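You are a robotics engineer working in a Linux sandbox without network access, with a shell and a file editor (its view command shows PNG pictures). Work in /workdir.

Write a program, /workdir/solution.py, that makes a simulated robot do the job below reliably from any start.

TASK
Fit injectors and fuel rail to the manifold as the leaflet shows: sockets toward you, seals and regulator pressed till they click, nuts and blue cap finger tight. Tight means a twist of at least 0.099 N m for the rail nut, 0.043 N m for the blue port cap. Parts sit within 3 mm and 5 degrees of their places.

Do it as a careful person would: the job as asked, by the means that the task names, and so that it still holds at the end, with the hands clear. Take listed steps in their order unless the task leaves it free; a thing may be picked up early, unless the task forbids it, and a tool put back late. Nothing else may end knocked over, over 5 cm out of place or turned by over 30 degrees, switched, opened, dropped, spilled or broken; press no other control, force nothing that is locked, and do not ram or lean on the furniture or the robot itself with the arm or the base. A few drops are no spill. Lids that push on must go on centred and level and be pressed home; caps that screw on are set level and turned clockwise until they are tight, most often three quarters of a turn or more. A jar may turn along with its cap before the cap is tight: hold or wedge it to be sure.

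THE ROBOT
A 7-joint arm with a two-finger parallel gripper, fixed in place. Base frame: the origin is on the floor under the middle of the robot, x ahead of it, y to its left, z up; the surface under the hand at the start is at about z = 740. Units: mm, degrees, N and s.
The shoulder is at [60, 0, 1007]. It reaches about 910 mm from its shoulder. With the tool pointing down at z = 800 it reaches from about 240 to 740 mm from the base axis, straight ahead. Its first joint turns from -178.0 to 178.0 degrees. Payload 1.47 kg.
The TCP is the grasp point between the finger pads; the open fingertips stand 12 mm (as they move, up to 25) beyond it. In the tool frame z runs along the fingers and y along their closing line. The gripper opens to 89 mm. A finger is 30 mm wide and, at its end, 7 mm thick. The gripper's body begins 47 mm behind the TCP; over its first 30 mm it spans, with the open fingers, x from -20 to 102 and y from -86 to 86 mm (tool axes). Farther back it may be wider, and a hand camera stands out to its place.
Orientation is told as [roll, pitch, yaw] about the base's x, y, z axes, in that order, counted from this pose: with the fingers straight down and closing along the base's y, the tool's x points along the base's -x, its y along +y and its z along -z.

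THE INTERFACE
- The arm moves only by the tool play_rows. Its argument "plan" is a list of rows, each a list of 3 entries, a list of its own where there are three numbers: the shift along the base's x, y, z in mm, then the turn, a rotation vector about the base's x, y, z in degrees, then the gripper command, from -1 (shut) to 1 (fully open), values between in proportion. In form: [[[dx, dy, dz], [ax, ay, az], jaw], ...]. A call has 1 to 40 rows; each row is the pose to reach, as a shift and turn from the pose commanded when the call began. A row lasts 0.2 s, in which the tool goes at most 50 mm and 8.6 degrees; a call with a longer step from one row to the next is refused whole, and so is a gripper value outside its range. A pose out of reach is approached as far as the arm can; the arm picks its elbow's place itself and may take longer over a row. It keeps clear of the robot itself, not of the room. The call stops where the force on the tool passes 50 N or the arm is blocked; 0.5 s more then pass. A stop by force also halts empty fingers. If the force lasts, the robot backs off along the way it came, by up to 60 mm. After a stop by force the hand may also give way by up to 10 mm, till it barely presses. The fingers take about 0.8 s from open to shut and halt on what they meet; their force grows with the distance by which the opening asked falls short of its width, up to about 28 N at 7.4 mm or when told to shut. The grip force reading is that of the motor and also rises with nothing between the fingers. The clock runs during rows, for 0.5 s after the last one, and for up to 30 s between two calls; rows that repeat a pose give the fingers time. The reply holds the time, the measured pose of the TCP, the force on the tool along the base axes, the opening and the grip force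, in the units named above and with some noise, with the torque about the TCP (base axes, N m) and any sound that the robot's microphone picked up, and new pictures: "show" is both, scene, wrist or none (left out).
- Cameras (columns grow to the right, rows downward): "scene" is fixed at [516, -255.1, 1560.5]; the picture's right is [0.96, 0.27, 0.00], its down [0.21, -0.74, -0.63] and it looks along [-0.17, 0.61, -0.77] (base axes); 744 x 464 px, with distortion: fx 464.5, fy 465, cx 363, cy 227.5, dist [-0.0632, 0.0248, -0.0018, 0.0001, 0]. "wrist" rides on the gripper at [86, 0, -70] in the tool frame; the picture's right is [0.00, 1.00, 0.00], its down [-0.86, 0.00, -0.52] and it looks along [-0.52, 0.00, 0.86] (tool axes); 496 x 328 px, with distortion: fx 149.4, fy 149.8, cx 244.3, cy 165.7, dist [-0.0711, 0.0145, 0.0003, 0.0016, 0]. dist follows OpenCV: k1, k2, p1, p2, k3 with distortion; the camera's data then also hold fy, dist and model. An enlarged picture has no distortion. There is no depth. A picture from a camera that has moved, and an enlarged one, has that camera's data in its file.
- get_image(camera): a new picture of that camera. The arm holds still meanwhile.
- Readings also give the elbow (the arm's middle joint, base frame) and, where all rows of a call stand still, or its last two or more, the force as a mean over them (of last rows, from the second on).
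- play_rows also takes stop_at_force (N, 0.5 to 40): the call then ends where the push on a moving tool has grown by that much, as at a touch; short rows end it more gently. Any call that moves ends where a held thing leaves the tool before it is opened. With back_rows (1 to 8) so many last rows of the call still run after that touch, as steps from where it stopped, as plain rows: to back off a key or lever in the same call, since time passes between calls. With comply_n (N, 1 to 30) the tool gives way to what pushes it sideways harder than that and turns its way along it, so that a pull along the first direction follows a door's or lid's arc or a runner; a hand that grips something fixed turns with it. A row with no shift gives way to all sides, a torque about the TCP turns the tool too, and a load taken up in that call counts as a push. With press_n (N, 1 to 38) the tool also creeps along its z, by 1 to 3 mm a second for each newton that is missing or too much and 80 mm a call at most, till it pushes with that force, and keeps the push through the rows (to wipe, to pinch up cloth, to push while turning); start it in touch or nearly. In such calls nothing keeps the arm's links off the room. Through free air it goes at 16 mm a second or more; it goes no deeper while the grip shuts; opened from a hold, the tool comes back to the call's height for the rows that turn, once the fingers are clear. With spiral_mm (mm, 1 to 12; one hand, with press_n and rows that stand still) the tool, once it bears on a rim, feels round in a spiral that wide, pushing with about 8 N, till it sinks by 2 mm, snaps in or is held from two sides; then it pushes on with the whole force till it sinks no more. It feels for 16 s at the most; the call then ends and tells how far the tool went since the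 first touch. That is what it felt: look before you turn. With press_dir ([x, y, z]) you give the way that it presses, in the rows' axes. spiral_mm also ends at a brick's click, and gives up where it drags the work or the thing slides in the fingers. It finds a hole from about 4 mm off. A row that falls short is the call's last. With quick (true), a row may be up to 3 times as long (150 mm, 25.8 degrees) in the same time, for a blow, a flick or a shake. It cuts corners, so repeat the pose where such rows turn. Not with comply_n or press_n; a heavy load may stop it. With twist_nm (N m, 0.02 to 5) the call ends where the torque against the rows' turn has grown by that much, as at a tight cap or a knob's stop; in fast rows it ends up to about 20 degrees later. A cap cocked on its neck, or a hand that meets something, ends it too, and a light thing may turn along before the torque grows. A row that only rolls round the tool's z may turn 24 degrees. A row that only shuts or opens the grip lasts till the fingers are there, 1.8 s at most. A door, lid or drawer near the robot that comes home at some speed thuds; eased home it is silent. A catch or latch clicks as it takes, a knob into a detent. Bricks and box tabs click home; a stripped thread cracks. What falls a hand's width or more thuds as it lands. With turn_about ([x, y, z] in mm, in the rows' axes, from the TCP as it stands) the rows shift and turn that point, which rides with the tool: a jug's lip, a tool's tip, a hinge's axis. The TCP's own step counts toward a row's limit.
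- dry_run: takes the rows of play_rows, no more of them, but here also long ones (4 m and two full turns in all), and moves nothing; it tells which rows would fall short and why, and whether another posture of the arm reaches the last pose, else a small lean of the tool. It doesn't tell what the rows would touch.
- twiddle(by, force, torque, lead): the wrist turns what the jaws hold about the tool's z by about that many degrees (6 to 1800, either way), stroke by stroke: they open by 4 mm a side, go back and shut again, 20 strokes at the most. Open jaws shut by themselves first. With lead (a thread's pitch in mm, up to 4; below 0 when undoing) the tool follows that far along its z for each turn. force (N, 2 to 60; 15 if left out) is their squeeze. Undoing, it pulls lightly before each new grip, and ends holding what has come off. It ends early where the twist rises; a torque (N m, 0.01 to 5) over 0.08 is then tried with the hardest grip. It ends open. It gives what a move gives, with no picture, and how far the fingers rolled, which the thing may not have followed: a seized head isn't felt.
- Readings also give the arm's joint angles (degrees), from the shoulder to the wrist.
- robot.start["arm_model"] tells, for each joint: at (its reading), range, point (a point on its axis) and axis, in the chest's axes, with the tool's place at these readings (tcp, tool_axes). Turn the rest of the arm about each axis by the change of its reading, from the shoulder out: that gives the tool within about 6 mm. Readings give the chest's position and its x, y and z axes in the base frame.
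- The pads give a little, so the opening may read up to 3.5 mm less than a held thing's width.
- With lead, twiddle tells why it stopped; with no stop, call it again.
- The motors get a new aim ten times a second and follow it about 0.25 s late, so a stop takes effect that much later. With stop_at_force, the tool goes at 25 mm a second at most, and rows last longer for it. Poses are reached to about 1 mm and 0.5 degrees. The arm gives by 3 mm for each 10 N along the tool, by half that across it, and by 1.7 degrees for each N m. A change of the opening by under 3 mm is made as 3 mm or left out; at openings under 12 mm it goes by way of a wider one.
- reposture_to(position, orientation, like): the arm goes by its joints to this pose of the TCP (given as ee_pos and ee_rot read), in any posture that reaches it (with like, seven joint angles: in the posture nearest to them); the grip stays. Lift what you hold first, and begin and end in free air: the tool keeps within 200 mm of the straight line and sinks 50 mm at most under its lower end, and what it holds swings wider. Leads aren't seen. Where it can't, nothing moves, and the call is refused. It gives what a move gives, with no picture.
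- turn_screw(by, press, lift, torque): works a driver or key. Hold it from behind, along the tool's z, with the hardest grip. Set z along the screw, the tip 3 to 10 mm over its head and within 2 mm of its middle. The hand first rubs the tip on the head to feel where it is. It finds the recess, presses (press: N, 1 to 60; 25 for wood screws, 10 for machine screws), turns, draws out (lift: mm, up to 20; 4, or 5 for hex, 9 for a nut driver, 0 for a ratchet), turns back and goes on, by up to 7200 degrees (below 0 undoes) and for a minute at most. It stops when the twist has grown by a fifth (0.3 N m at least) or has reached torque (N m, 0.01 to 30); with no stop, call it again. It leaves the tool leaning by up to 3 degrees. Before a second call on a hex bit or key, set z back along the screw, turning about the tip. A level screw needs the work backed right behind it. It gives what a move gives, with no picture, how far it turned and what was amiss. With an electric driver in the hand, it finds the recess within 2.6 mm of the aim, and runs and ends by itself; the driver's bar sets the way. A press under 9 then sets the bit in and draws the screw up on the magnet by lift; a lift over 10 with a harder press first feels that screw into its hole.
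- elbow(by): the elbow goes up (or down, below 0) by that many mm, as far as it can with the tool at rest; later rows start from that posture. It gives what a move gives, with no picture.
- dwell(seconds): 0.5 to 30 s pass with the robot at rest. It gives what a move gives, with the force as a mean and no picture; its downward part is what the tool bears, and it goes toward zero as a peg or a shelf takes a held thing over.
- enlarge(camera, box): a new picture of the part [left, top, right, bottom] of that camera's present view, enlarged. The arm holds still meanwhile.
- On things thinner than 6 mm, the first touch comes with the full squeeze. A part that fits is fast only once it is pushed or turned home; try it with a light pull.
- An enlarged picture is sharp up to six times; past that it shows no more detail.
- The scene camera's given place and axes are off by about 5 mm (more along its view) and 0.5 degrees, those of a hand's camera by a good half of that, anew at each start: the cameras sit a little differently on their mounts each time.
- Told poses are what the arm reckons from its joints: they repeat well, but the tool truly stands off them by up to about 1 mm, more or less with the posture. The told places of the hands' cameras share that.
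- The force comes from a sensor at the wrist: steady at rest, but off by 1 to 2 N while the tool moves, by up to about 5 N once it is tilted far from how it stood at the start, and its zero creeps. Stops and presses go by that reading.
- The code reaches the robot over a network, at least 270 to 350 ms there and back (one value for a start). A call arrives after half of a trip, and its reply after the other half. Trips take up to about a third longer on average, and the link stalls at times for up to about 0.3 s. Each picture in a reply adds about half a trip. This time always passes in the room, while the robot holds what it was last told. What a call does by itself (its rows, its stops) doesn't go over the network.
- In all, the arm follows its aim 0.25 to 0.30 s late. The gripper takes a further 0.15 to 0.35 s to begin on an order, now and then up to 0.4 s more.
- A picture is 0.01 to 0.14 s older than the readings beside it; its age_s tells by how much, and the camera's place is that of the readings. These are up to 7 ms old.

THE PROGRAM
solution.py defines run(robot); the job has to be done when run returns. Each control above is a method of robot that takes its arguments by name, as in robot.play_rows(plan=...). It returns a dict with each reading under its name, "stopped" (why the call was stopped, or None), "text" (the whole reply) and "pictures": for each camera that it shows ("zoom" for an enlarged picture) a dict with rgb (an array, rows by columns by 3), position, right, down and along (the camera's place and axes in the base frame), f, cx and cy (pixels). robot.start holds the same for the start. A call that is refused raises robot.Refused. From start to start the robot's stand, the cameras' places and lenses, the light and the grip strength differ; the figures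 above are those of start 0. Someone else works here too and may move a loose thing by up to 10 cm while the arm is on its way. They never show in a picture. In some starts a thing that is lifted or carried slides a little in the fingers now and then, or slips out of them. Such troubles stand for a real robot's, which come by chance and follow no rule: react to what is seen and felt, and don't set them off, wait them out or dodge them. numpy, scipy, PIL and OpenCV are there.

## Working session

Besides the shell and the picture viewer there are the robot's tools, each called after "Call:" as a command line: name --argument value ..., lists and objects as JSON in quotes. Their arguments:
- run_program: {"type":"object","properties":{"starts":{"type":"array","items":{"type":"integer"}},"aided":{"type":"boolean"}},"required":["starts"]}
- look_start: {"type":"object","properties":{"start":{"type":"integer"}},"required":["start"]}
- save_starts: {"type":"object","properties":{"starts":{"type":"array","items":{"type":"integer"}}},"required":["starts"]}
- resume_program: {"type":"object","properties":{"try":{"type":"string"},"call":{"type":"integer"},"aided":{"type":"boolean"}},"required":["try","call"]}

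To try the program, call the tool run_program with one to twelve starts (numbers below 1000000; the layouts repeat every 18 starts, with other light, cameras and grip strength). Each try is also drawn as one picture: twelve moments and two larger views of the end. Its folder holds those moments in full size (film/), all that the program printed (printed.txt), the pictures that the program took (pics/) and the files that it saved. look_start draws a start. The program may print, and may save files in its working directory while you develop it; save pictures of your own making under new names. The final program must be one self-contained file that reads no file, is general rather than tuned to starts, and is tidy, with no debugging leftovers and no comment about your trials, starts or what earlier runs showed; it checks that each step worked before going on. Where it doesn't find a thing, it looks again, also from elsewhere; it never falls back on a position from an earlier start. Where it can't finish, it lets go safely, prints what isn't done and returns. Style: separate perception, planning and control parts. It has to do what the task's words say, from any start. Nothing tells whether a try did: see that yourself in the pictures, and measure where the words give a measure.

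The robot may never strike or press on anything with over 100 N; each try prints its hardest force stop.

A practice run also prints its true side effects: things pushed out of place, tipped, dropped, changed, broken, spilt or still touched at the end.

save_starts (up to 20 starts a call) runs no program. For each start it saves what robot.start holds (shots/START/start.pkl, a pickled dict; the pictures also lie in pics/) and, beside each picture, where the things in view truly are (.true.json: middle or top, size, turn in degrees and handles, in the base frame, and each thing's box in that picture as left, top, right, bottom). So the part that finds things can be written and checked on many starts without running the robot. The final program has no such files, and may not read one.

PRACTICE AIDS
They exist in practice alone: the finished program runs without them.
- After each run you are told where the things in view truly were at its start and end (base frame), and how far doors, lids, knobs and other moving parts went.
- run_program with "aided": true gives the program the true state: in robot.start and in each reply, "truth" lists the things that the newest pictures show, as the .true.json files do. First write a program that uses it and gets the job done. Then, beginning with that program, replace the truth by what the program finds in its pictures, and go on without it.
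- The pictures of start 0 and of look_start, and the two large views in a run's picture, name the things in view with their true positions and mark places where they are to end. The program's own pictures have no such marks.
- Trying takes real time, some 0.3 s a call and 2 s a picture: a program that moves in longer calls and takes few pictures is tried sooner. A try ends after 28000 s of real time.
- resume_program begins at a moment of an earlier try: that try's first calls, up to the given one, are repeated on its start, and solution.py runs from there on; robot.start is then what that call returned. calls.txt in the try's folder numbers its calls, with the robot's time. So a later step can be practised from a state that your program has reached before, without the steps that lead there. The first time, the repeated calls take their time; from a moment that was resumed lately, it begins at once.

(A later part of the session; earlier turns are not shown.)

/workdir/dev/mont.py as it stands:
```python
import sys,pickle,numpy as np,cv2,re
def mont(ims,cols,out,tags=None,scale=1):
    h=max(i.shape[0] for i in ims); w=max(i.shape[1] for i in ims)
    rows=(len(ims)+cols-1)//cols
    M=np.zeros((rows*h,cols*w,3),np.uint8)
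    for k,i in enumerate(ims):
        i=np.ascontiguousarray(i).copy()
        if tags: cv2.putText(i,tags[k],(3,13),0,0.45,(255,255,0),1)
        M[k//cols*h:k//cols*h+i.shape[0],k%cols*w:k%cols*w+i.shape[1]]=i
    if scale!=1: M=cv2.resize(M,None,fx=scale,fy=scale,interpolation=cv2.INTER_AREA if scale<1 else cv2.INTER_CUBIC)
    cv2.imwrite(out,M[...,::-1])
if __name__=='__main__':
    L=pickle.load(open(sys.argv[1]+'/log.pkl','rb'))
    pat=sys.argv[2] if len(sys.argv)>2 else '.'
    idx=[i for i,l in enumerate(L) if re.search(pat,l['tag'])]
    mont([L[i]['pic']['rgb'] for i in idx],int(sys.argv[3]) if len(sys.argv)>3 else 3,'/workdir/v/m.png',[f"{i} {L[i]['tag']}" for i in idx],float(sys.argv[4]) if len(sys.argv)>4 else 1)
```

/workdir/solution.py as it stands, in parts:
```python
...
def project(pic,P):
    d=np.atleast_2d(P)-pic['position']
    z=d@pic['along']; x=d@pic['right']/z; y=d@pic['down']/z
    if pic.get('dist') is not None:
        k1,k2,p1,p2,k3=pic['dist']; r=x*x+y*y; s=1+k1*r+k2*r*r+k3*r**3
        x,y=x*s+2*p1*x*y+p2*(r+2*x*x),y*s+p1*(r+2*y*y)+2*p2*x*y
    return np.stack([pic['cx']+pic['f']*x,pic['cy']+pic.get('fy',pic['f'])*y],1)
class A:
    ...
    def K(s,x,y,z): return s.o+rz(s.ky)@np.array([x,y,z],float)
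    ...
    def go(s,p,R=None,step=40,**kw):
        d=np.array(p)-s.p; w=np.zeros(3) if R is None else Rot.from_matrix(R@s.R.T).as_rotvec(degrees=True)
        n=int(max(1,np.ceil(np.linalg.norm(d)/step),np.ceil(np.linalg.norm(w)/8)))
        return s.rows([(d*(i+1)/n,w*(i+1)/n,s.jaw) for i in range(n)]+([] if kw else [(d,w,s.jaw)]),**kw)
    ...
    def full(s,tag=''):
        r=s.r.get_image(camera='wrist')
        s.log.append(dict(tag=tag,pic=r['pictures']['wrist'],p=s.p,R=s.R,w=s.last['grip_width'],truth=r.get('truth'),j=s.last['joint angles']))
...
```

View /workdir/v/m.png

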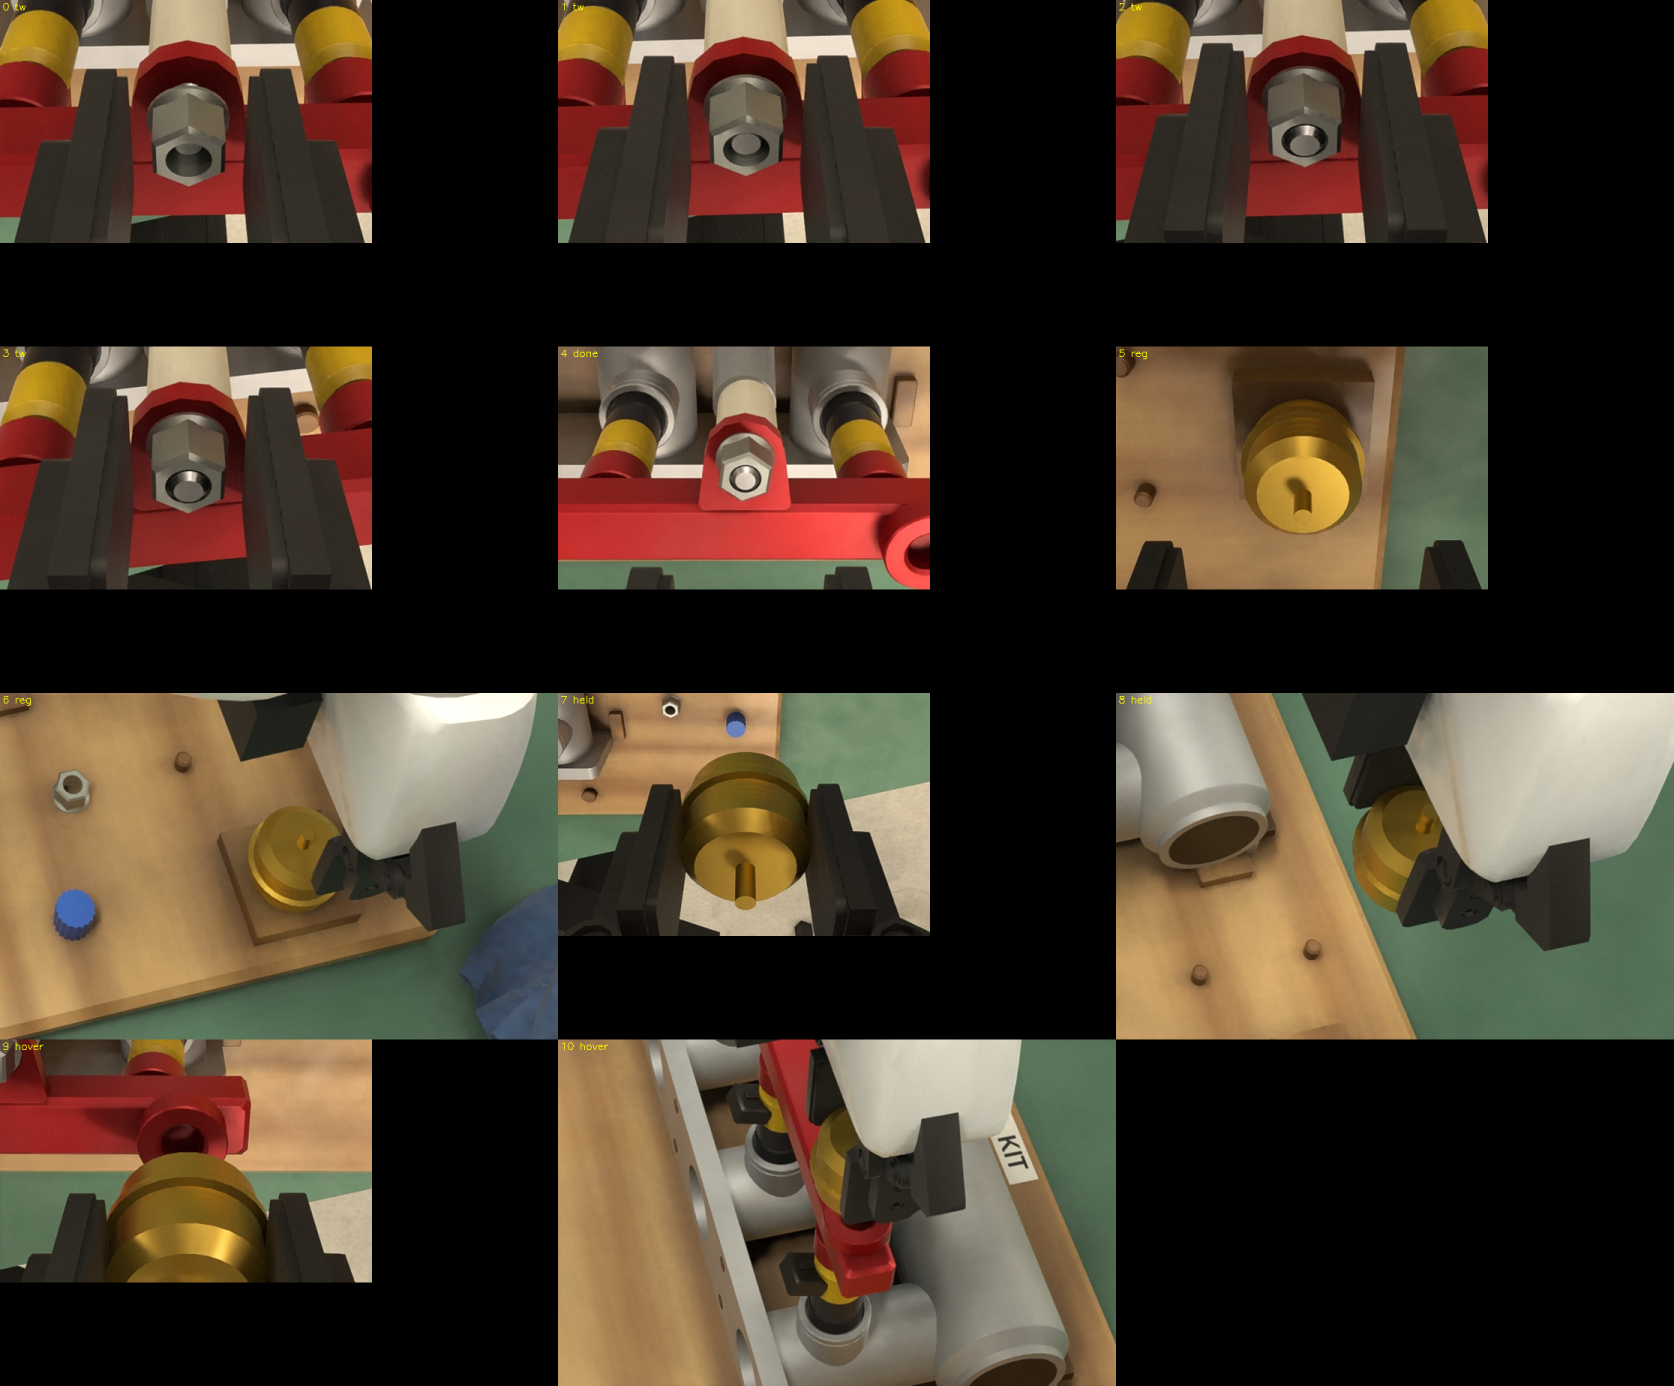

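```bash
cd /workdir
mkdir -p src; cat > src/10_geometry.py <<'E'
"""Fits seals, injectors, spacers, fuel rail, nuts, regulator and port cap to the manifold.

The file has five parts: geometry, the kit's drawings, perception, planning and control.
Lengths are in mm, angles in degrees, forces in N and torques in N m.
"""
import itertools
from dataclasses import dataclass, field
from typing import Callable

import cv2
import numpy as np
from scipy.optimize import least_squares
from scipy.spatial.transform import Rotation


# ======================================================================================
# Geometry
# ======================================================================================

UP = np.array([0.0, 0.0, 1.0])


def turn(rotation_vector):
    return Rotation.from_rotvec(np.asarray(rotation_vector, float), degrees=True).as_matrix()


def turn_between(start, end):
    """The rotation vector that takes one orientation to another."""
    return Rotation.from_matrix(end @ start.T).as_rotvec(degrees=True)


def wrapped(angle, period=360.0):
    return (angle + period / 2) % period - period / 2


def unit(vectors):
    return vectors / (np.linalg.norm(vectors, axis=-1, keepdims=True) + 1e-12)


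class Pose:
    """A place and an orientation. `a @ b` chains poses, `a @ points` carries points along."""

    def __init__(self, place=(0, 0, 0), axes=None):
        self.place = np.array(place, float)
        self.axes = np.eye(3) if axes is None else np.array(axes, float)

    @staticmethod
    def of(x=0.0, y=0.0, z=0.0, rx=0.0, ry=0.0, rz=0.0):
        return Pose((x, y, z), turn((rx, ry, rz)))

    def __matmul__(self, other):
        if isinstance(other, Pose):
            return Pose(self @ other.place, self.axes @ other.axes)
        return np.asarray(other, float) @ self.axes.T + self.place

    def inverse(self):
        return Pose(-self.place @ self.axes, self.axes.T)

    def shifted(self, shift):
        return Pose(self.place + shift, self.axes)

    def raised(self, height):
        return self.shifted(height * UP)

    def at_height(self, height):
        return self.raised(height - self.place[2])

    @property
    def heading(self):
        return float(np.degrees(np.arctan2(self.axes[1, 0], self.axes[0, 0])))

    @property
    def lean(self):
        return float(np.degrees(np.arccos(np.clip(self.axes[2, 2], -1, 1))))


def circle(radius, height, count=48, centre=(0.0, 0.0)):
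    """Points on a level circle, and the tangents there."""
    angles = np.arange(count) * 2 * np.pi / count
    cos, sin = np.cos(angles), np.sin(angles)
    points = np.stack([centre[0] + radius * cos, centre[1] + radius * sin, np.full(count, height)], 1)
    return points, np.stack([-sin, cos, np.zeros(count)], 1)


def line(start, end, spacing=1.0):
    """Points on a straight line, and the tangents there."""
    start, end = np.array(start, float), np.array(end, float)
    count = max(1, int(round(np.linalg.norm(end - start) / spacing)))
    points = start + np.outer((np.arange(count) + 0.5) / count, end - start)
    return points, np.tile(unit(end - start), (count, 1))


def joined(curves):
    points, tangents = zip(*curves)
    return np.concatenate(points), np.concatenate(tangents)


class Lathe:
    """A solid of revolution about z, given by the (radius, height) corners of its section."""

    CELL = 0.1

    def __init__(self, *section, centre=(0.0, 0.0), plain=()):
        """`plain` lists the heights of corners that show as no edge."""
        self.section = np.array(section, float)
        self.centre = np.array([*centre, 0.0])
        self.plain = plain
        self.radius = self.section[:, 0].max()
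        self.foot, self.top = self.section[:, 1].min(), self.section[:, 1].max()
        cells = np.round((self.section - [0, self.foot]) / self.CELL).astype(np.int32) + [0, 1]
        filled = np.zeros((cells[:, 1].max() + 2, cells[:, 0].max() + 2), np.uint8)
        cv2.fillPoly(filled, [cells], 1)
        self.filled = cv2.erode(filled, np.ones((3, 3), np.uint8)).astype(bool)

    def contains(self, points):
        points = points - self.centre
        column = np.round(np.hypot(points[..., 0], points[..., 1]) / self.CELL).astype(int)
        row = np.round((points[..., 2] - self.foot) / self.CELL).astype(int) + 1
        rows, columns = self.filled.shape
        return self.filled[np.clip(row, 0, rows - 1), np.minimum(column, columns - 1)]

    def curves(self, eye):
        """The corners' circles and the flanks' outlines as they appear from `eye`."""
        eye = eye - self.centre
        curves = [circle(r, z, int(np.clip(6 * r, 24, 64)), self.centre)
                  for r, z in self.section if r > 0 and z not in self.plain]
        distance, bearing = np.hypot(eye[0], eye[1]), np.arctan2(eye[1], eye[0])
        for (r0, z0), (r1, z1) in zip(self.section, self.section[1:]):
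            if z1 - z0 < 1.5 or r0 == 0:
                continue
            reach = r0 - (r1 - r0) / (z1 - z0) * (z0 - eye[2])
            if abs(reach) < 0.95 * distance:
                for angle in bearing + np.array([-1, 1]) * np.arccos(reach / distance):
                    out = np.array([np.cos(angle), np.sin(angle), 0.0])
                    curves.append(line(self.centre + r0 * out + z0 * UP, self.centre + r1 * out + z1 * UP))
        return curves


class Prism:
    """A convex polygon drawn out along z; `pose` sets it in its part."""

    def __init__(self, corners, foot, top, pose=None):
        self.corners, self.foot, self.top = np.array(corners, float), foot, top
        self.pose = pose or Pose()
        sides = unit(np.roll(self.corners, -1, 0) - self.corners)
        self.normals = np.stack([sides[:, 1], -sides[:, 0]], 1)
        self.offsets = (self.normals * self.corners).sum(1)

    @staticmethod
    def box(x, y, z, pose=None):
        return Prism([(x[0], y[0]), (x[1], y[0]), (x[1], y[1]), (x[0], y[1])], *z, pose)

    @staticmethod
    def hexagon(across_flats, foot, top, pose=None):
        angles = np.radians(30 + 60 * np.arange(6))
        return Prism(np.stack([np.cos(angles), np.sin(angles)], 1) * across_flats / np.sqrt(3), foot, top, pose)

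    def contains(self, points):
        points = self.pose.inverse() @ points
        inside = (points[..., :2] @ self.normals.T < self.offsets - 0.1).all(-1)
        return inside & (points[..., 2] > self.foot + 0.1) & (points[..., 2] < self.top - 0.1)

    def curves(self, eye):
        curves = []
        for a, b in zip(self.corners, np.roll(self.corners, -1, 0)):
            curves += [line((*a, z), (*b, z)) for z in (self.foot, self.top)]
            curves.append(line((*a, self.foot), (*a, self.top)))
        return [(self.pose @ points, tangents @ self.pose.axes.T) for points, tangents in curves]


class Shape:
    """A part's solids with further edges on them; `screens` hide edges and show none of their own."""

    SIGHT_STEPS = np.concatenate([np.arange(0.4, 6, 0.4), np.arange(6, 70, 1.5)])

    def __init__(self, *solids, edges=(), screens=()):
        self.solids, self.edges, self.screens = list(solids), list(edges), list(screens)

    def outline(self, eye, blocked=None):
        """The edge points that can be seen from `eye`, and the tangents there."""
        points, tangents = joined(self.edges + [c for solid in self.solids for c in solid.curves(eye)])
        sight = points[:, None] + self.SIGHT_STEPS[:, None] * unit(eye - points)[:, None]
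        hidden = np.zeros(len(points), bool) if blocked is None else blocked(sight).any(1)
        for solid in self.solids + self.screens:
            hidden |= solid.contains(sight).any(1)
        return points[~hidden], tangents[~hidden]
E
cat > src/30_view.py <<'E'


# ======================================================================================
# Perception
# ======================================================================================

class View:
    """A picture with its camera. `mount` corrects the camera's told pose."""

    DIRECTIONS = 16

    def __init__(self, picture, mount=None):
        self.rgb = picture.get("rgb")
        axes = np.array([picture["right"], picture["down"], picture["along"]], float).T
        self.told = Pose(picture["position"], Rotation.from_matrix(axes).as_matrix())
        self.camera = self.told @ (mount or Pose())
        self.focal = np.array([picture["f"], picture.get("fy", picture["f"])], float)
        self.centre = np.array([picture["cx"], picture["cy"]], float)
        self.distortion = picture.get("dist")
        self._slopes = self._edge_maps = None

    def project(self, points):
        local = (np.asarray(points, float) - self.camera.place) @ self.camera.axes
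        flat = local[..., :2] / np.maximum(local[..., 2:], 1e-3)
        if self.distortion is not None:
            k1, k2, p1, p2, k3 = self.distortion
            x, y = flat[..., 0], flat[..., 1]
            r2 = np.minimum(x * x + y * y, 5.0)
            scale = 1 + r2 * (k1 + r2 * (k2 + r2 * k3))
            flat = np.stack([x * scale + 2 * p1 * x * y + p2 * (r2 + 2 * x * x),
                             y * scale + p1 * (r2 + 2 * y * y) + 2 * p2 * x * y], -1)
        return flat * self.focal + self.centre

    def shows(self, pixels, margin=2):
        height, width = self.rgb.shape[:2]
        return ((pixels >= margin) & (pixels < np.array([width, height]) - 1 - margin)).all(-1)

    def pixels_per_mm(self, point):
        return self.focal[0] / max((self.camera.inverse() @ point)[2], 1.0)

    @staticmethod
    def sample(image, pixels):
        flat = pixels.reshape(-1, pixels.shape[-2], 2).astype(np.float32)
        values = cv2.remap(image, flat[..., 0], flat[..., 1], cv2.INTER_LINEAR)
        return values.reshape(*pixels.shape[:-1], -1)

    def colours(self, points):
        """The colours at these points; black outside the picture."""
        return self.sample(self.rgb, self.project(points)).astype(float)

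    @property
    def slopes(self):
        """The picture's gradients along its columns and rows, in units of its grain."""
        if self._slopes is None:
            smooth = cv2.GaussianBlur(np.sqrt(self.rgb.astype(np.float32) + 6), (0, 0), 0.9)
            slopes = [cv2.Sobel(smooth, cv2.CV_32F, *order, ksize=1) for order in ((1, 0), (0, 1))]
            grain = np.percentile(np.linalg.norm(slopes[0], axis=2), 40) + 0.02
            self._slopes = [slope / np.float32(grain) for slope in slopes]
        return self._slopes

    def edge_strength(self, pixels, normals):
        """How much more the colour changes across an edge with these normals than along it."""
        du, dv = (self.sample(slope, pixels) for slope in self.slopes)
        across = np.linalg.norm(du * normals[..., :1] + dv * normals[..., 1:], axis=-1)
        along = np.linalg.norm(dv * normals[..., :1] - du * normals[..., 1:], axis=-1)
        return across, along

    @property
    def edge_maps(self):
        """For each of some directions, a map from 0 to 1 of the edges with that normal."""
        if self._edge_maps is None:
            du, dv = self.slopes
            uu, uv, vv = (du * du).sum(2), (du * dv).sum(2), (dv * dv).sum(2)
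            maps = []
            for angle in np.arange(self.DIRECTIONS) * np.pi / self.DIRECTIONS:
                cos, sin = np.float32(np.cos(angle)), np.float32(np.sin(angle))
                across = np.maximum(uu * cos * cos + 2 * uv * cos * sin + vv * sin * sin, 0)
                excess = np.maximum(np.sqrt(across) - np.sqrt(np.maximum(uu + vv - across, 0)) - 0.5, 0)
                edges = excess / (excess + 4)
                edges[[0, -1]] = edges[:, [0, -1]] = 0
                maps.append(edges)
            self._edge_maps = np.array(maps)
        return self._edge_maps


@dataclass
class Sighting:
    """A shape's fitted pose, with the share of its edges that were found there."""
    pose: Pose
    support: float
    view: View


def projected_outline(view, shape, pose, blocked=None):
    """The shape's edge points that the view shows: in the shape's frame, as pixels, and their normals."""
    hides = None if blocked is None else lambda sight: blocked(pose @ sight)
    points, tangents = shape.outline(pose.inverse() @ view.camera.place, hides)
    pixels = view.project(pose @ points)
    along = unit(view.project(pose @ (points + 0.05 * tangents)) - pixels)
    return points, pixels, np.stack([along[:, 1], -along[:, 0]], 1)


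def slide_outline(view, shape, pose, shifts, blocked=None):
    """How well the shape's outline lies on the picture's edges at each of these shifts."""
    points, _, normals = projected_outline(view, shape, pose, blocked)
    if len(points) < 10:
        return np.zeros(len(shifts))
    every = max(1, len(points) // 250)
    points, normals = pose @ points[::every], normals[::every]
    direction = np.round(np.arctan2(normals[:, 1], normals[:, 0]) / np.pi * View.DIRECTIONS)
    direction = direction.astype(int) % View.DIRECTIONS
    maps, scores = view.edge_maps, []
    for batch in np.array_split(shifts, len(shifts) // 2000 + 1):
        pixels = np.round(view.project(points + batch[:, None])).astype(int)
        columns = np.clip(pixels[..., 0], 0, maps.shape[2] - 1)
        rows = np.clip(pixels[..., 1], 0, maps.shape[1] - 1)
        scores.append(maps[direction, rows, columns].mean(1))
    return np.concatenate(scores)


def search(view, shape, guesses, reach, blocked=None):
    """The best pose among the guesses, each slid by up to `reach` along its own axes."""
    best, best_score = guesses[0], -1.0
    for guess in guesses:
        step = 1.2 / view.pixels_per_mm(guess.place)
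        steps = [np.linspace(-r, r, 2 * int(np.ceil(r / step)) + 1) for r in reach]
        shifts = np.stack(np.meshgrid(*steps), -1).reshape(-1, 3) @ guess.axes.T
        scores = slide_outline(view, shape, guess, shifts, blocked)
        if scores.max() > best_score:
            best, best_score = guess.shifted(shifts[scores.argmax()]), scores.max()
    return best


def nearest_edges(view, pixels, normals, reach):
    """Along each normal: the offset of the strongest edge within reach, and whether it is a clear one."""
    offsets = np.arange(-reach, reach + 0.01, 0.25)
    across, along = view.edge_strength(pixels + offsets[:, None, None] * normals, normals)
    peak, index = across.argmax(0), np.arange(len(pixels))
    strength = across[peak, index]
    clear = (peak > 0) & (peak < len(offsets) - 1) & (strength > 2.5) & (strength > 1.6 * along[peak, index])
    weights = np.maximum(across - 0.7 * strength, 0) * (np.abs(offsets[:, None] - offsets[peak]) < 1.6)
    return (weights * offsets[:, None]).sum(0) / (weights.sum(0) + 1e-9), clear


def refine(views, shape, pose, freedom, blocked=None):
    """Fits the pose to the edges in the views. `freedom` tells how far each of x, y, z, rx, ry, rz may go."""
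    freedom = np.array(freedom, float)
    free, start, values = freedom > 0, pose, np.zeros(6)

    def posed(free_values):
        values[free] = free_values
        return start @ Pose.of(*values)

    for reach in (3.0, 2.5, 2.0, 2.0):
        matches, shown, close = [], 0, 0
        for view in views:
            points, pixels, normals = projected_outline(view, shape, pose, blocked)
            inside = view.shows(pixels, 4)
            if inside.sum() < max(10, 0.3 * len(points)):
                return Sighting(pose, 0.0, views[0])
            points, pixels, normals = points[inside], pixels[inside], normals[inside]
            offsets, clear = nearest_edges(view, pixels, normals, reach)
            matches.append((view, points[clear], (pixels + offsets[:, None] * normals)[clear], normals[clear]))
            shown += len(points)
            close += np.sum(clear & (np.abs(offsets) < 1.0))

        def misfit(free_values):
            moved = posed(free_values)
            gaps = [((v.project(moved @ p) - edges) * n).sum(1) for v, p, edges, n in matches]
            return np.concatenate(gaps + [0.5 * free_values / freedom[free]])

        pose = posed(least_squares(misfit, values[free], loss="cauchy", f_scale=0.5, max_nfev=12).x)
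    return Sighting(pose, close / shown, views[0])


def locate(view, shape, guesses, reach, freedom=(3, 3, 0, 0, 0, 0), blocked=None):
    return refine([view], shape, search(view, shape, guesses, reach, blocked), freedom, blocked)
E
cat > dev/fitdev.py <<'E'
import sys,pickle; sys.path.insert(0,'/workdir/dev')
from mont import mont
import numpy as np
np.set_printoptions(suppress=True,precision=2,linewidth=200)
def load(run): return pickle.load(open(f'/workdir/runs/{run}/log.pkl','rb'))
def overlay(view,shape,pose,up=2,half=None,blocked=None,gamma=.65):
    im=cv2.resize(view.rgb,None,fx=up,fy=up,interpolation=cv2.INTER_CUBIC)
    im=np.clip((im/255.)**gamma*280,0,255).astype(np.uint8)
    pts,px,n=projected_outline(view,shape,pose,blocked)
    if len(px):
        off,ok=nearest_edges(view,px,n,2.0)
        for u,o,k in zip(px,off,ok):
            c=tuple(int(round(x)) for x in (u+.5)*up-.5); cv2.rectangle(im,c,(c[0]+(up>1),c[1]+(up>1)),(0,255,0) if k and abs(o)<1 else (255,0,255),-1)
        if half:
            u=np.clip((((px.min(0)+px.max(0))/2+.5)*up).astype(int),0,im.shape[1::-1]); im=np.pad(im,((half,half),(half,half),(0,0))); im=im[u[1]:u[1]+2*half,u[0]:u[0]+2*half]
    elif half: im=im[:2*half,:2*half]
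    return im
def fit_dims(make,x0,obs,sig=1.0,iters=4,free=(1,1,0,0,0,0)):
    """obs: list of (view,pose); fits dims x with per-view pose freedom (by alternation with joint GN)"""
    x=np.array(x0,float); poses=[p for v,p in obs]; free=np.array(free)>0; nf=free.sum()
    for it in range(iters):
        sh=make(*x); J=[];r=[]
        pert=[make(*(x+0.02*np.eye(len(x))[k])) for k in range(len(x))]
        for i,((v,_),p) in enumerate(zip(obs,poses)):
            eye=p.inverse()@v.camera.place
            pts,px,n=projected_outline(v,sh,p); ins=v.shows(px,4); pts,px,n=pts[ins],px[ins],n[ins]
            off,ok=nearest_edges(v,px,n,3 if it<2 else 2)
            from scipy.spatial import cKDTree
            Jx=[]
            for s2 in pert:
                allp=joined(s2.edges+[c for so in s2.solids for c in so.curves(eye)])[0]
                d,j=cKDTree(allp).query(pts); dd=((v.project(p@allp[j])-px)*n).sum(1)/0.02; dd[d>0.1]=0; Jx.append(dd)
            Jp=np.zeros((len(pts),nf*len(obs)))
            for a,k in enumerate(np.where(free)[0]): Jp[:,nf*i+a]=((v.project(p@Pose.of(*0.01*np.eye(6)[k])@pts)-px)*n).sum(1)/0.01
            J.append(np.c_[np.array(Jx).T,Jp][ok]); r.append(off[ok])
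        J=np.concatenate(J); r=np.concatenate(r); d=np.zeros(J.shape[1])
        for _ in range(8):
            w=1/(1+((r-J@d)/0.6)**2); d=np.linalg.solve(J.T@(J*w[:,None])+np.eye(len(d))*2/sig**2,J.T@(w*r))
        x=x+d[:len(x)]
        for i in range(len(obs)):
            e=np.zeros(6); e[free]=d[len(x)+nf*i:len(x)+nf*(i+1)]; poses[i]=poses[i]@Pose.of(*e)
    print('dims',x.round(2).tolist(),'res',np.median(abs(r)).round(2),len(r)); return x,poses
E
cat > an.py <<'E'
exec(open('src/10_geometry.py').read()+open('src/30_view.py').read()+open('dev/fitdev.py').read())
m=np.load('dev/m0.npy'); M=Pose.of(*m); K=Pose.of(342,233,754,0,0,-61)
R={r:load(f'{r:03d}_start0') for r in (4,5,6,7,8,9,10,11)}
def V(r,i): return View(R[r][i]['pic'],M)
def job(make,x0,items,reach=(3,3,0),half=220,up=2,**kw):
    obs=[]
    for r,i,p in items:
        v=V(r,i); s=locate(v,make(*x0),[K@Pose.of(*p)],reach); obs.append((v,s.pose))
    x,poses=fit_dims(make,x0,obs,**kw); sh=make(*x); ims=[]
    for (v,_),p,it in zip(obs,poses,items):
        s=refine([v],sh,p,(3,3,0,0,0,0)); print('  ',it[:2],(K.inverse()@s.pose).place,round(s.support,2)); ims.append(overlay(v,sh,s.pose,up,half))
    return ims
if __name__=='__main__':
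  ims=[]
  def inj(rb,zb,ry,zy0,zy1,rs0,zs,rs,ro,zo0,zo1,zt):
    return Shape(Lathe((0,16),(rb,16),(rb,zy0),(ry,zy0+.001),(ry,zy1),(rs0,zs),(rs,zs+.001),(rs,zo0),(ro,zo0+1),(ro,zo1-1),(rs,zo1),(rs,zt),(0,zt)))
  ims+=job(inj,[9.5,16,10.4,28,47,8,50.5,6.6,7.6,61.5,65.5,68],[(8,1,(-264,28.7,2)),(9,9,(-264,78.7,2)),(5,24,(-264,28.7,2)),(9,11,(-125.5,77.7,54))])
  def reg(r0,z0,r1,z1,z2,r2,z3,r3,z4,r4,z5):
    return Shape(Lathe((0,z0),(r0,z0),(r0,z1-1),(r1,z1),(r1,z2),(r2,z2+1),(r2,z3),(r3,z4),(r4,z4+.001),(r4,z5),(0,z5)))
  ims+=job(reg,[15.5,14,17.5,24,27,16,35,12,40,2.2,48],[(11,5,(262,152.5,2)),(5,4,(262,152.5,2)),(11,7,(262,152.5,193.6))])
  mont(ims,4,'v/m.png')
E
cp an.py dev/dims.py; python3 an.py
```

```text
dims [10.17, 16.0, 10.63, 30.35, 47.68, 8.07, 50.85, 6.11, 7.05, 62.14, 63.94, 68.95] res 0.18 1245
   (8, 1) [-263.8    27.97    2.  ] 0.88
   (9, 9) [-263.45   77.99    2.  ] 0.86
   (5, 24) [-263.68   28.69    2.  ] 0.8
   (9, 11) [-125.69   78.43   54.  ] 0.81
dims [16.1, 15.34, 17.23, 23.41, 26.83, 16.09, 36.43, 12.1, 40.45, 2.42, 49.09] res 0.55 429
   (11, 5) [262.45 153.79   2.  ] 0.24
   (5, 4) [261.98 152.66   2.  ] 0.34
   (11, 7) [262.96 153.65 193.6 ] 0.31
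```

View /workdir/v/m.png

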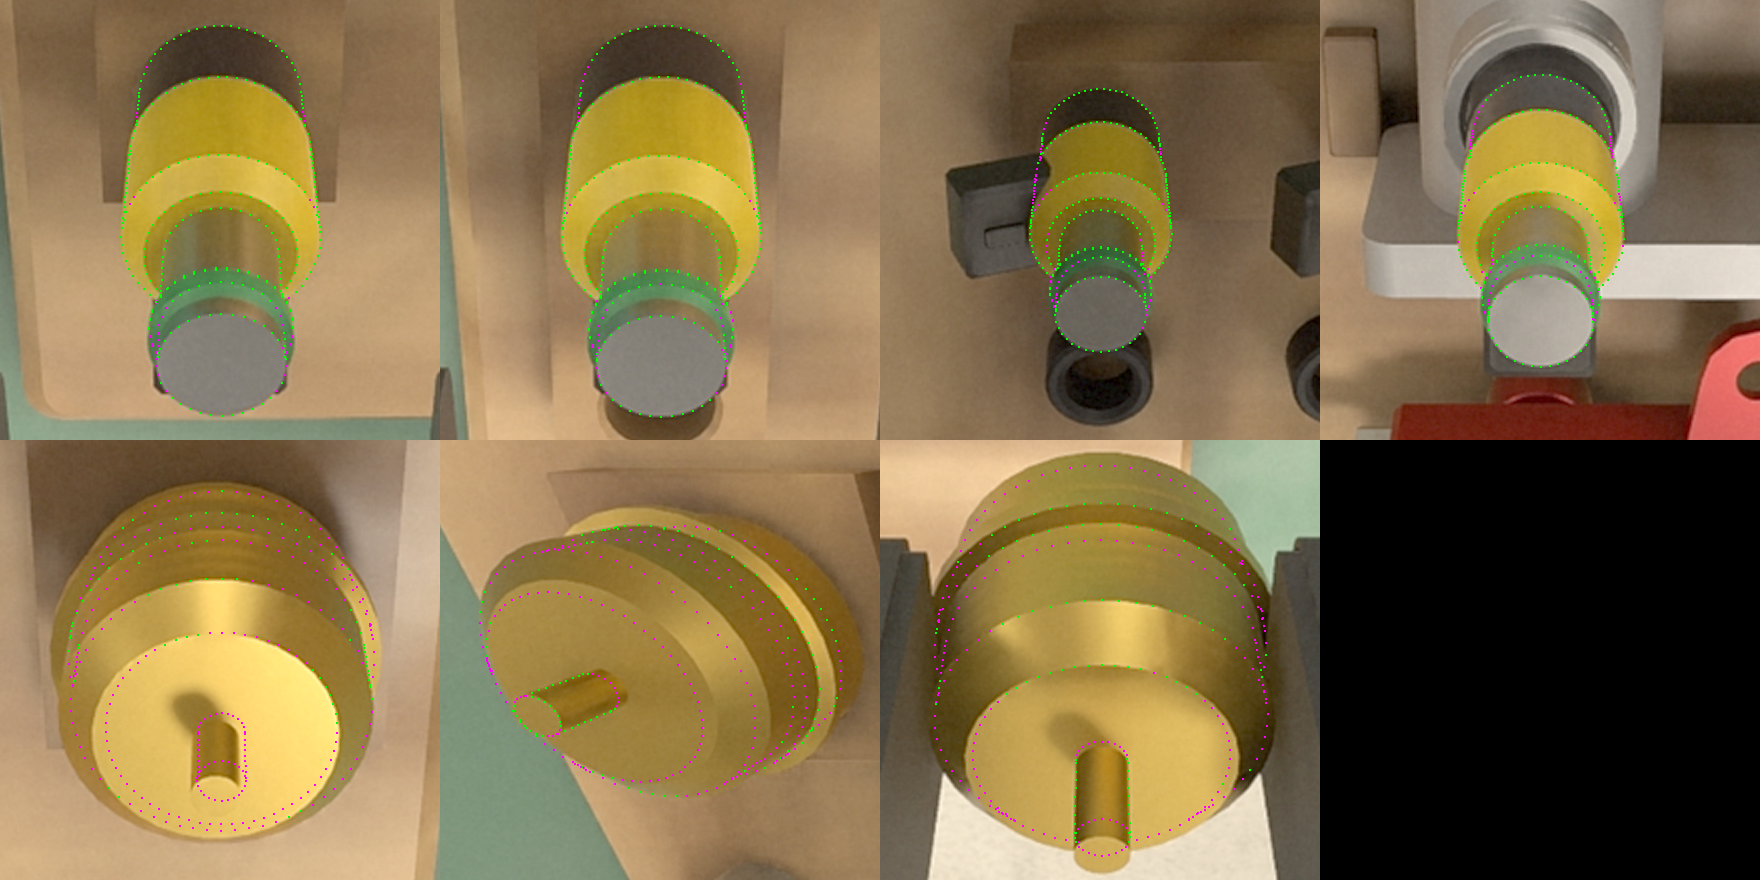

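```bash
cd /workdir && ls -la . src dev runs shots | head -120
```

```text
.:
total 52
drwxr-xr-x  9 agent agent 4096 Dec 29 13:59 .
drwxr-xr-x 22 root  root  4096 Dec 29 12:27 ..
-rw-r--r--  1 agent agent 1417 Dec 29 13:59 an.py
drwxr-xr-x  2 agent agent 4096 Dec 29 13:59 dev
drwxr-xr-x  2 agent agent 4096 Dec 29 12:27 pics
drwxr-xr-x 12 agent agent 4096 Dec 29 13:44 runs
drwxr-xr-x 20 agent agent 4096 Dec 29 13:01 shots
-rw-r--r--  1 agent agent 5416 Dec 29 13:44 solution.py
drwxr-xr-x  2 agent agent 4096 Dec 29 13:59 src
drwxr-xr-x  3 agent agent 4096 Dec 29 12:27 start0
drwxr-xr-x  2 agent agent 4096 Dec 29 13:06 v

dev:
total 76
drwxr-xr-x 2 agent agent 4096 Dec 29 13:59 .
drwxr-xr-x 9 agent agent 4096 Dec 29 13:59 ..
-rw-r--r-- 1 agent agent 1417 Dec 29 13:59 dims.py
-rw-r--r-- 1 agent agent  523 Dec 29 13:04 e1.py
-rw-r--r-- 1 agent agent 2137 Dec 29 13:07 e2.py
-rw-r--r-- 1 agent agent 1513 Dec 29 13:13 e3.py
-rw-r--r-- 1 agent agent 1557 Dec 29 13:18 e4.py
-rw-r--r-- 1 agent agent 1068 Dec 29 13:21 e5.py
-rw-r--r-- 1 agent agent 1757 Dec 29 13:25 e6.py
-rw-r--r-- 1 agent agent 1288 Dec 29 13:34 e7.py
-rw-r--r-- 1 agent agent  911 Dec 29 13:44 e8.py
-rw-r--r-- 1 agent agent 2635 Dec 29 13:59 fitdev.py
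-rw-r--r-- 1 agent agent 4505 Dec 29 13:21 lib0.py
-rw-r--r-- 1 agent agent  176 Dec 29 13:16 m0.npy
-rw-r--r-- 1 agent agent  961 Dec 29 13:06 mont.py
-rw-r--r-- 1 agent agent   93 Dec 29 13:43 pr.sh
-rw-r--r-- 1 agent agent 5095 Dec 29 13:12 tools.py

runs:
total 48
drwxr-xr-x 12 agent agent 4096 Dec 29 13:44 .
drwxr-xr-x  9 agent agent 4096 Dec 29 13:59 ..
drwxr-xr-x  4 agent agent 4096 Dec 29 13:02 002_start0
drwxr-xr-x  3 agent agent 4096 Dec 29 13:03 003_start2
drwxr-xr-x  4 agent agent 4096 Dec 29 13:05 004_start0
drwxr-xr-x  4 agent agent 4096 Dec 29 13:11 005_start0
drwxr-xr-x  4 agent agent 4096 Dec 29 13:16 006_start0
drwxr-xr-x  4 agent agent 4096 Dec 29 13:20 007_start0
drwxr-xr-x  4 agent agent 4096 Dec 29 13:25 008_start0
drwxr-xr-x  4 agent agent 4096 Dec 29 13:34 009_start0
drwxr-xr-x  4 agent agent 4096 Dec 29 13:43 010_start0
drwxr-xr-x  4 agent agent 4096 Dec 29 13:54 011_start0

shots:
total 80
drwxr-xr-x 20 agent agent 4096 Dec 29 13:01 .
drwxr-xr-x  9 agent agent 4096 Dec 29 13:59 ..
drwxr-xr-x  3 agent agent 4096 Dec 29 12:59 0
drwxr-xr-x  3 agent agent 4096 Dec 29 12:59 1
drwxr-xr-x  3 agent agent 4096 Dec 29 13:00 10
drwxr-xr-x  3 agent agent 4096 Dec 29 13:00 11
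drwxr-xr-x  3 agent agent 4096 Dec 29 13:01 12
drwxr-xr-x  3 agent agent 4096 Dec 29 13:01 13
drwxr-xr-x  3 agent agent 4096 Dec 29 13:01 14
drwxr-xr-x  3 agent agent 4096 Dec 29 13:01 15
drwxr-xr-x  3 agent agent 4096 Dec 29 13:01 16
drwxr-xr-x  3 agent agent 4096 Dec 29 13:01 17
drwxr-xr-x  3 agent agent 4096 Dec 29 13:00 2
drwxr-xr-x  3 agent agent 4096 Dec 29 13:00 3
drwxr-xr-x  3 agent agent 4096 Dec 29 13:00 4
drwxr-xr-x  3 agent agent 4096 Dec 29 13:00 5
drwxr-xr-x  3 agent agent 4096 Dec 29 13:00 6
drwxr-xr-x  3 agent agent 4096 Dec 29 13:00 7
drwxr-xr-x  3 agent agent 4096 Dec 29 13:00 8
drwxr-xr-x  3 agent agent 4096 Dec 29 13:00 9

src:
total 28
drwxr-xr-x 2 agent agent 4096 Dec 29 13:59 .
drwxr-xr-x 9 agent agent 4096 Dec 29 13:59 ..
-rw-r--r-- 1 agent agent 7638 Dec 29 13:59 10_geometry.py
-rw-r--r-- 1 agent agent 8638 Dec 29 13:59 30_view.py
```

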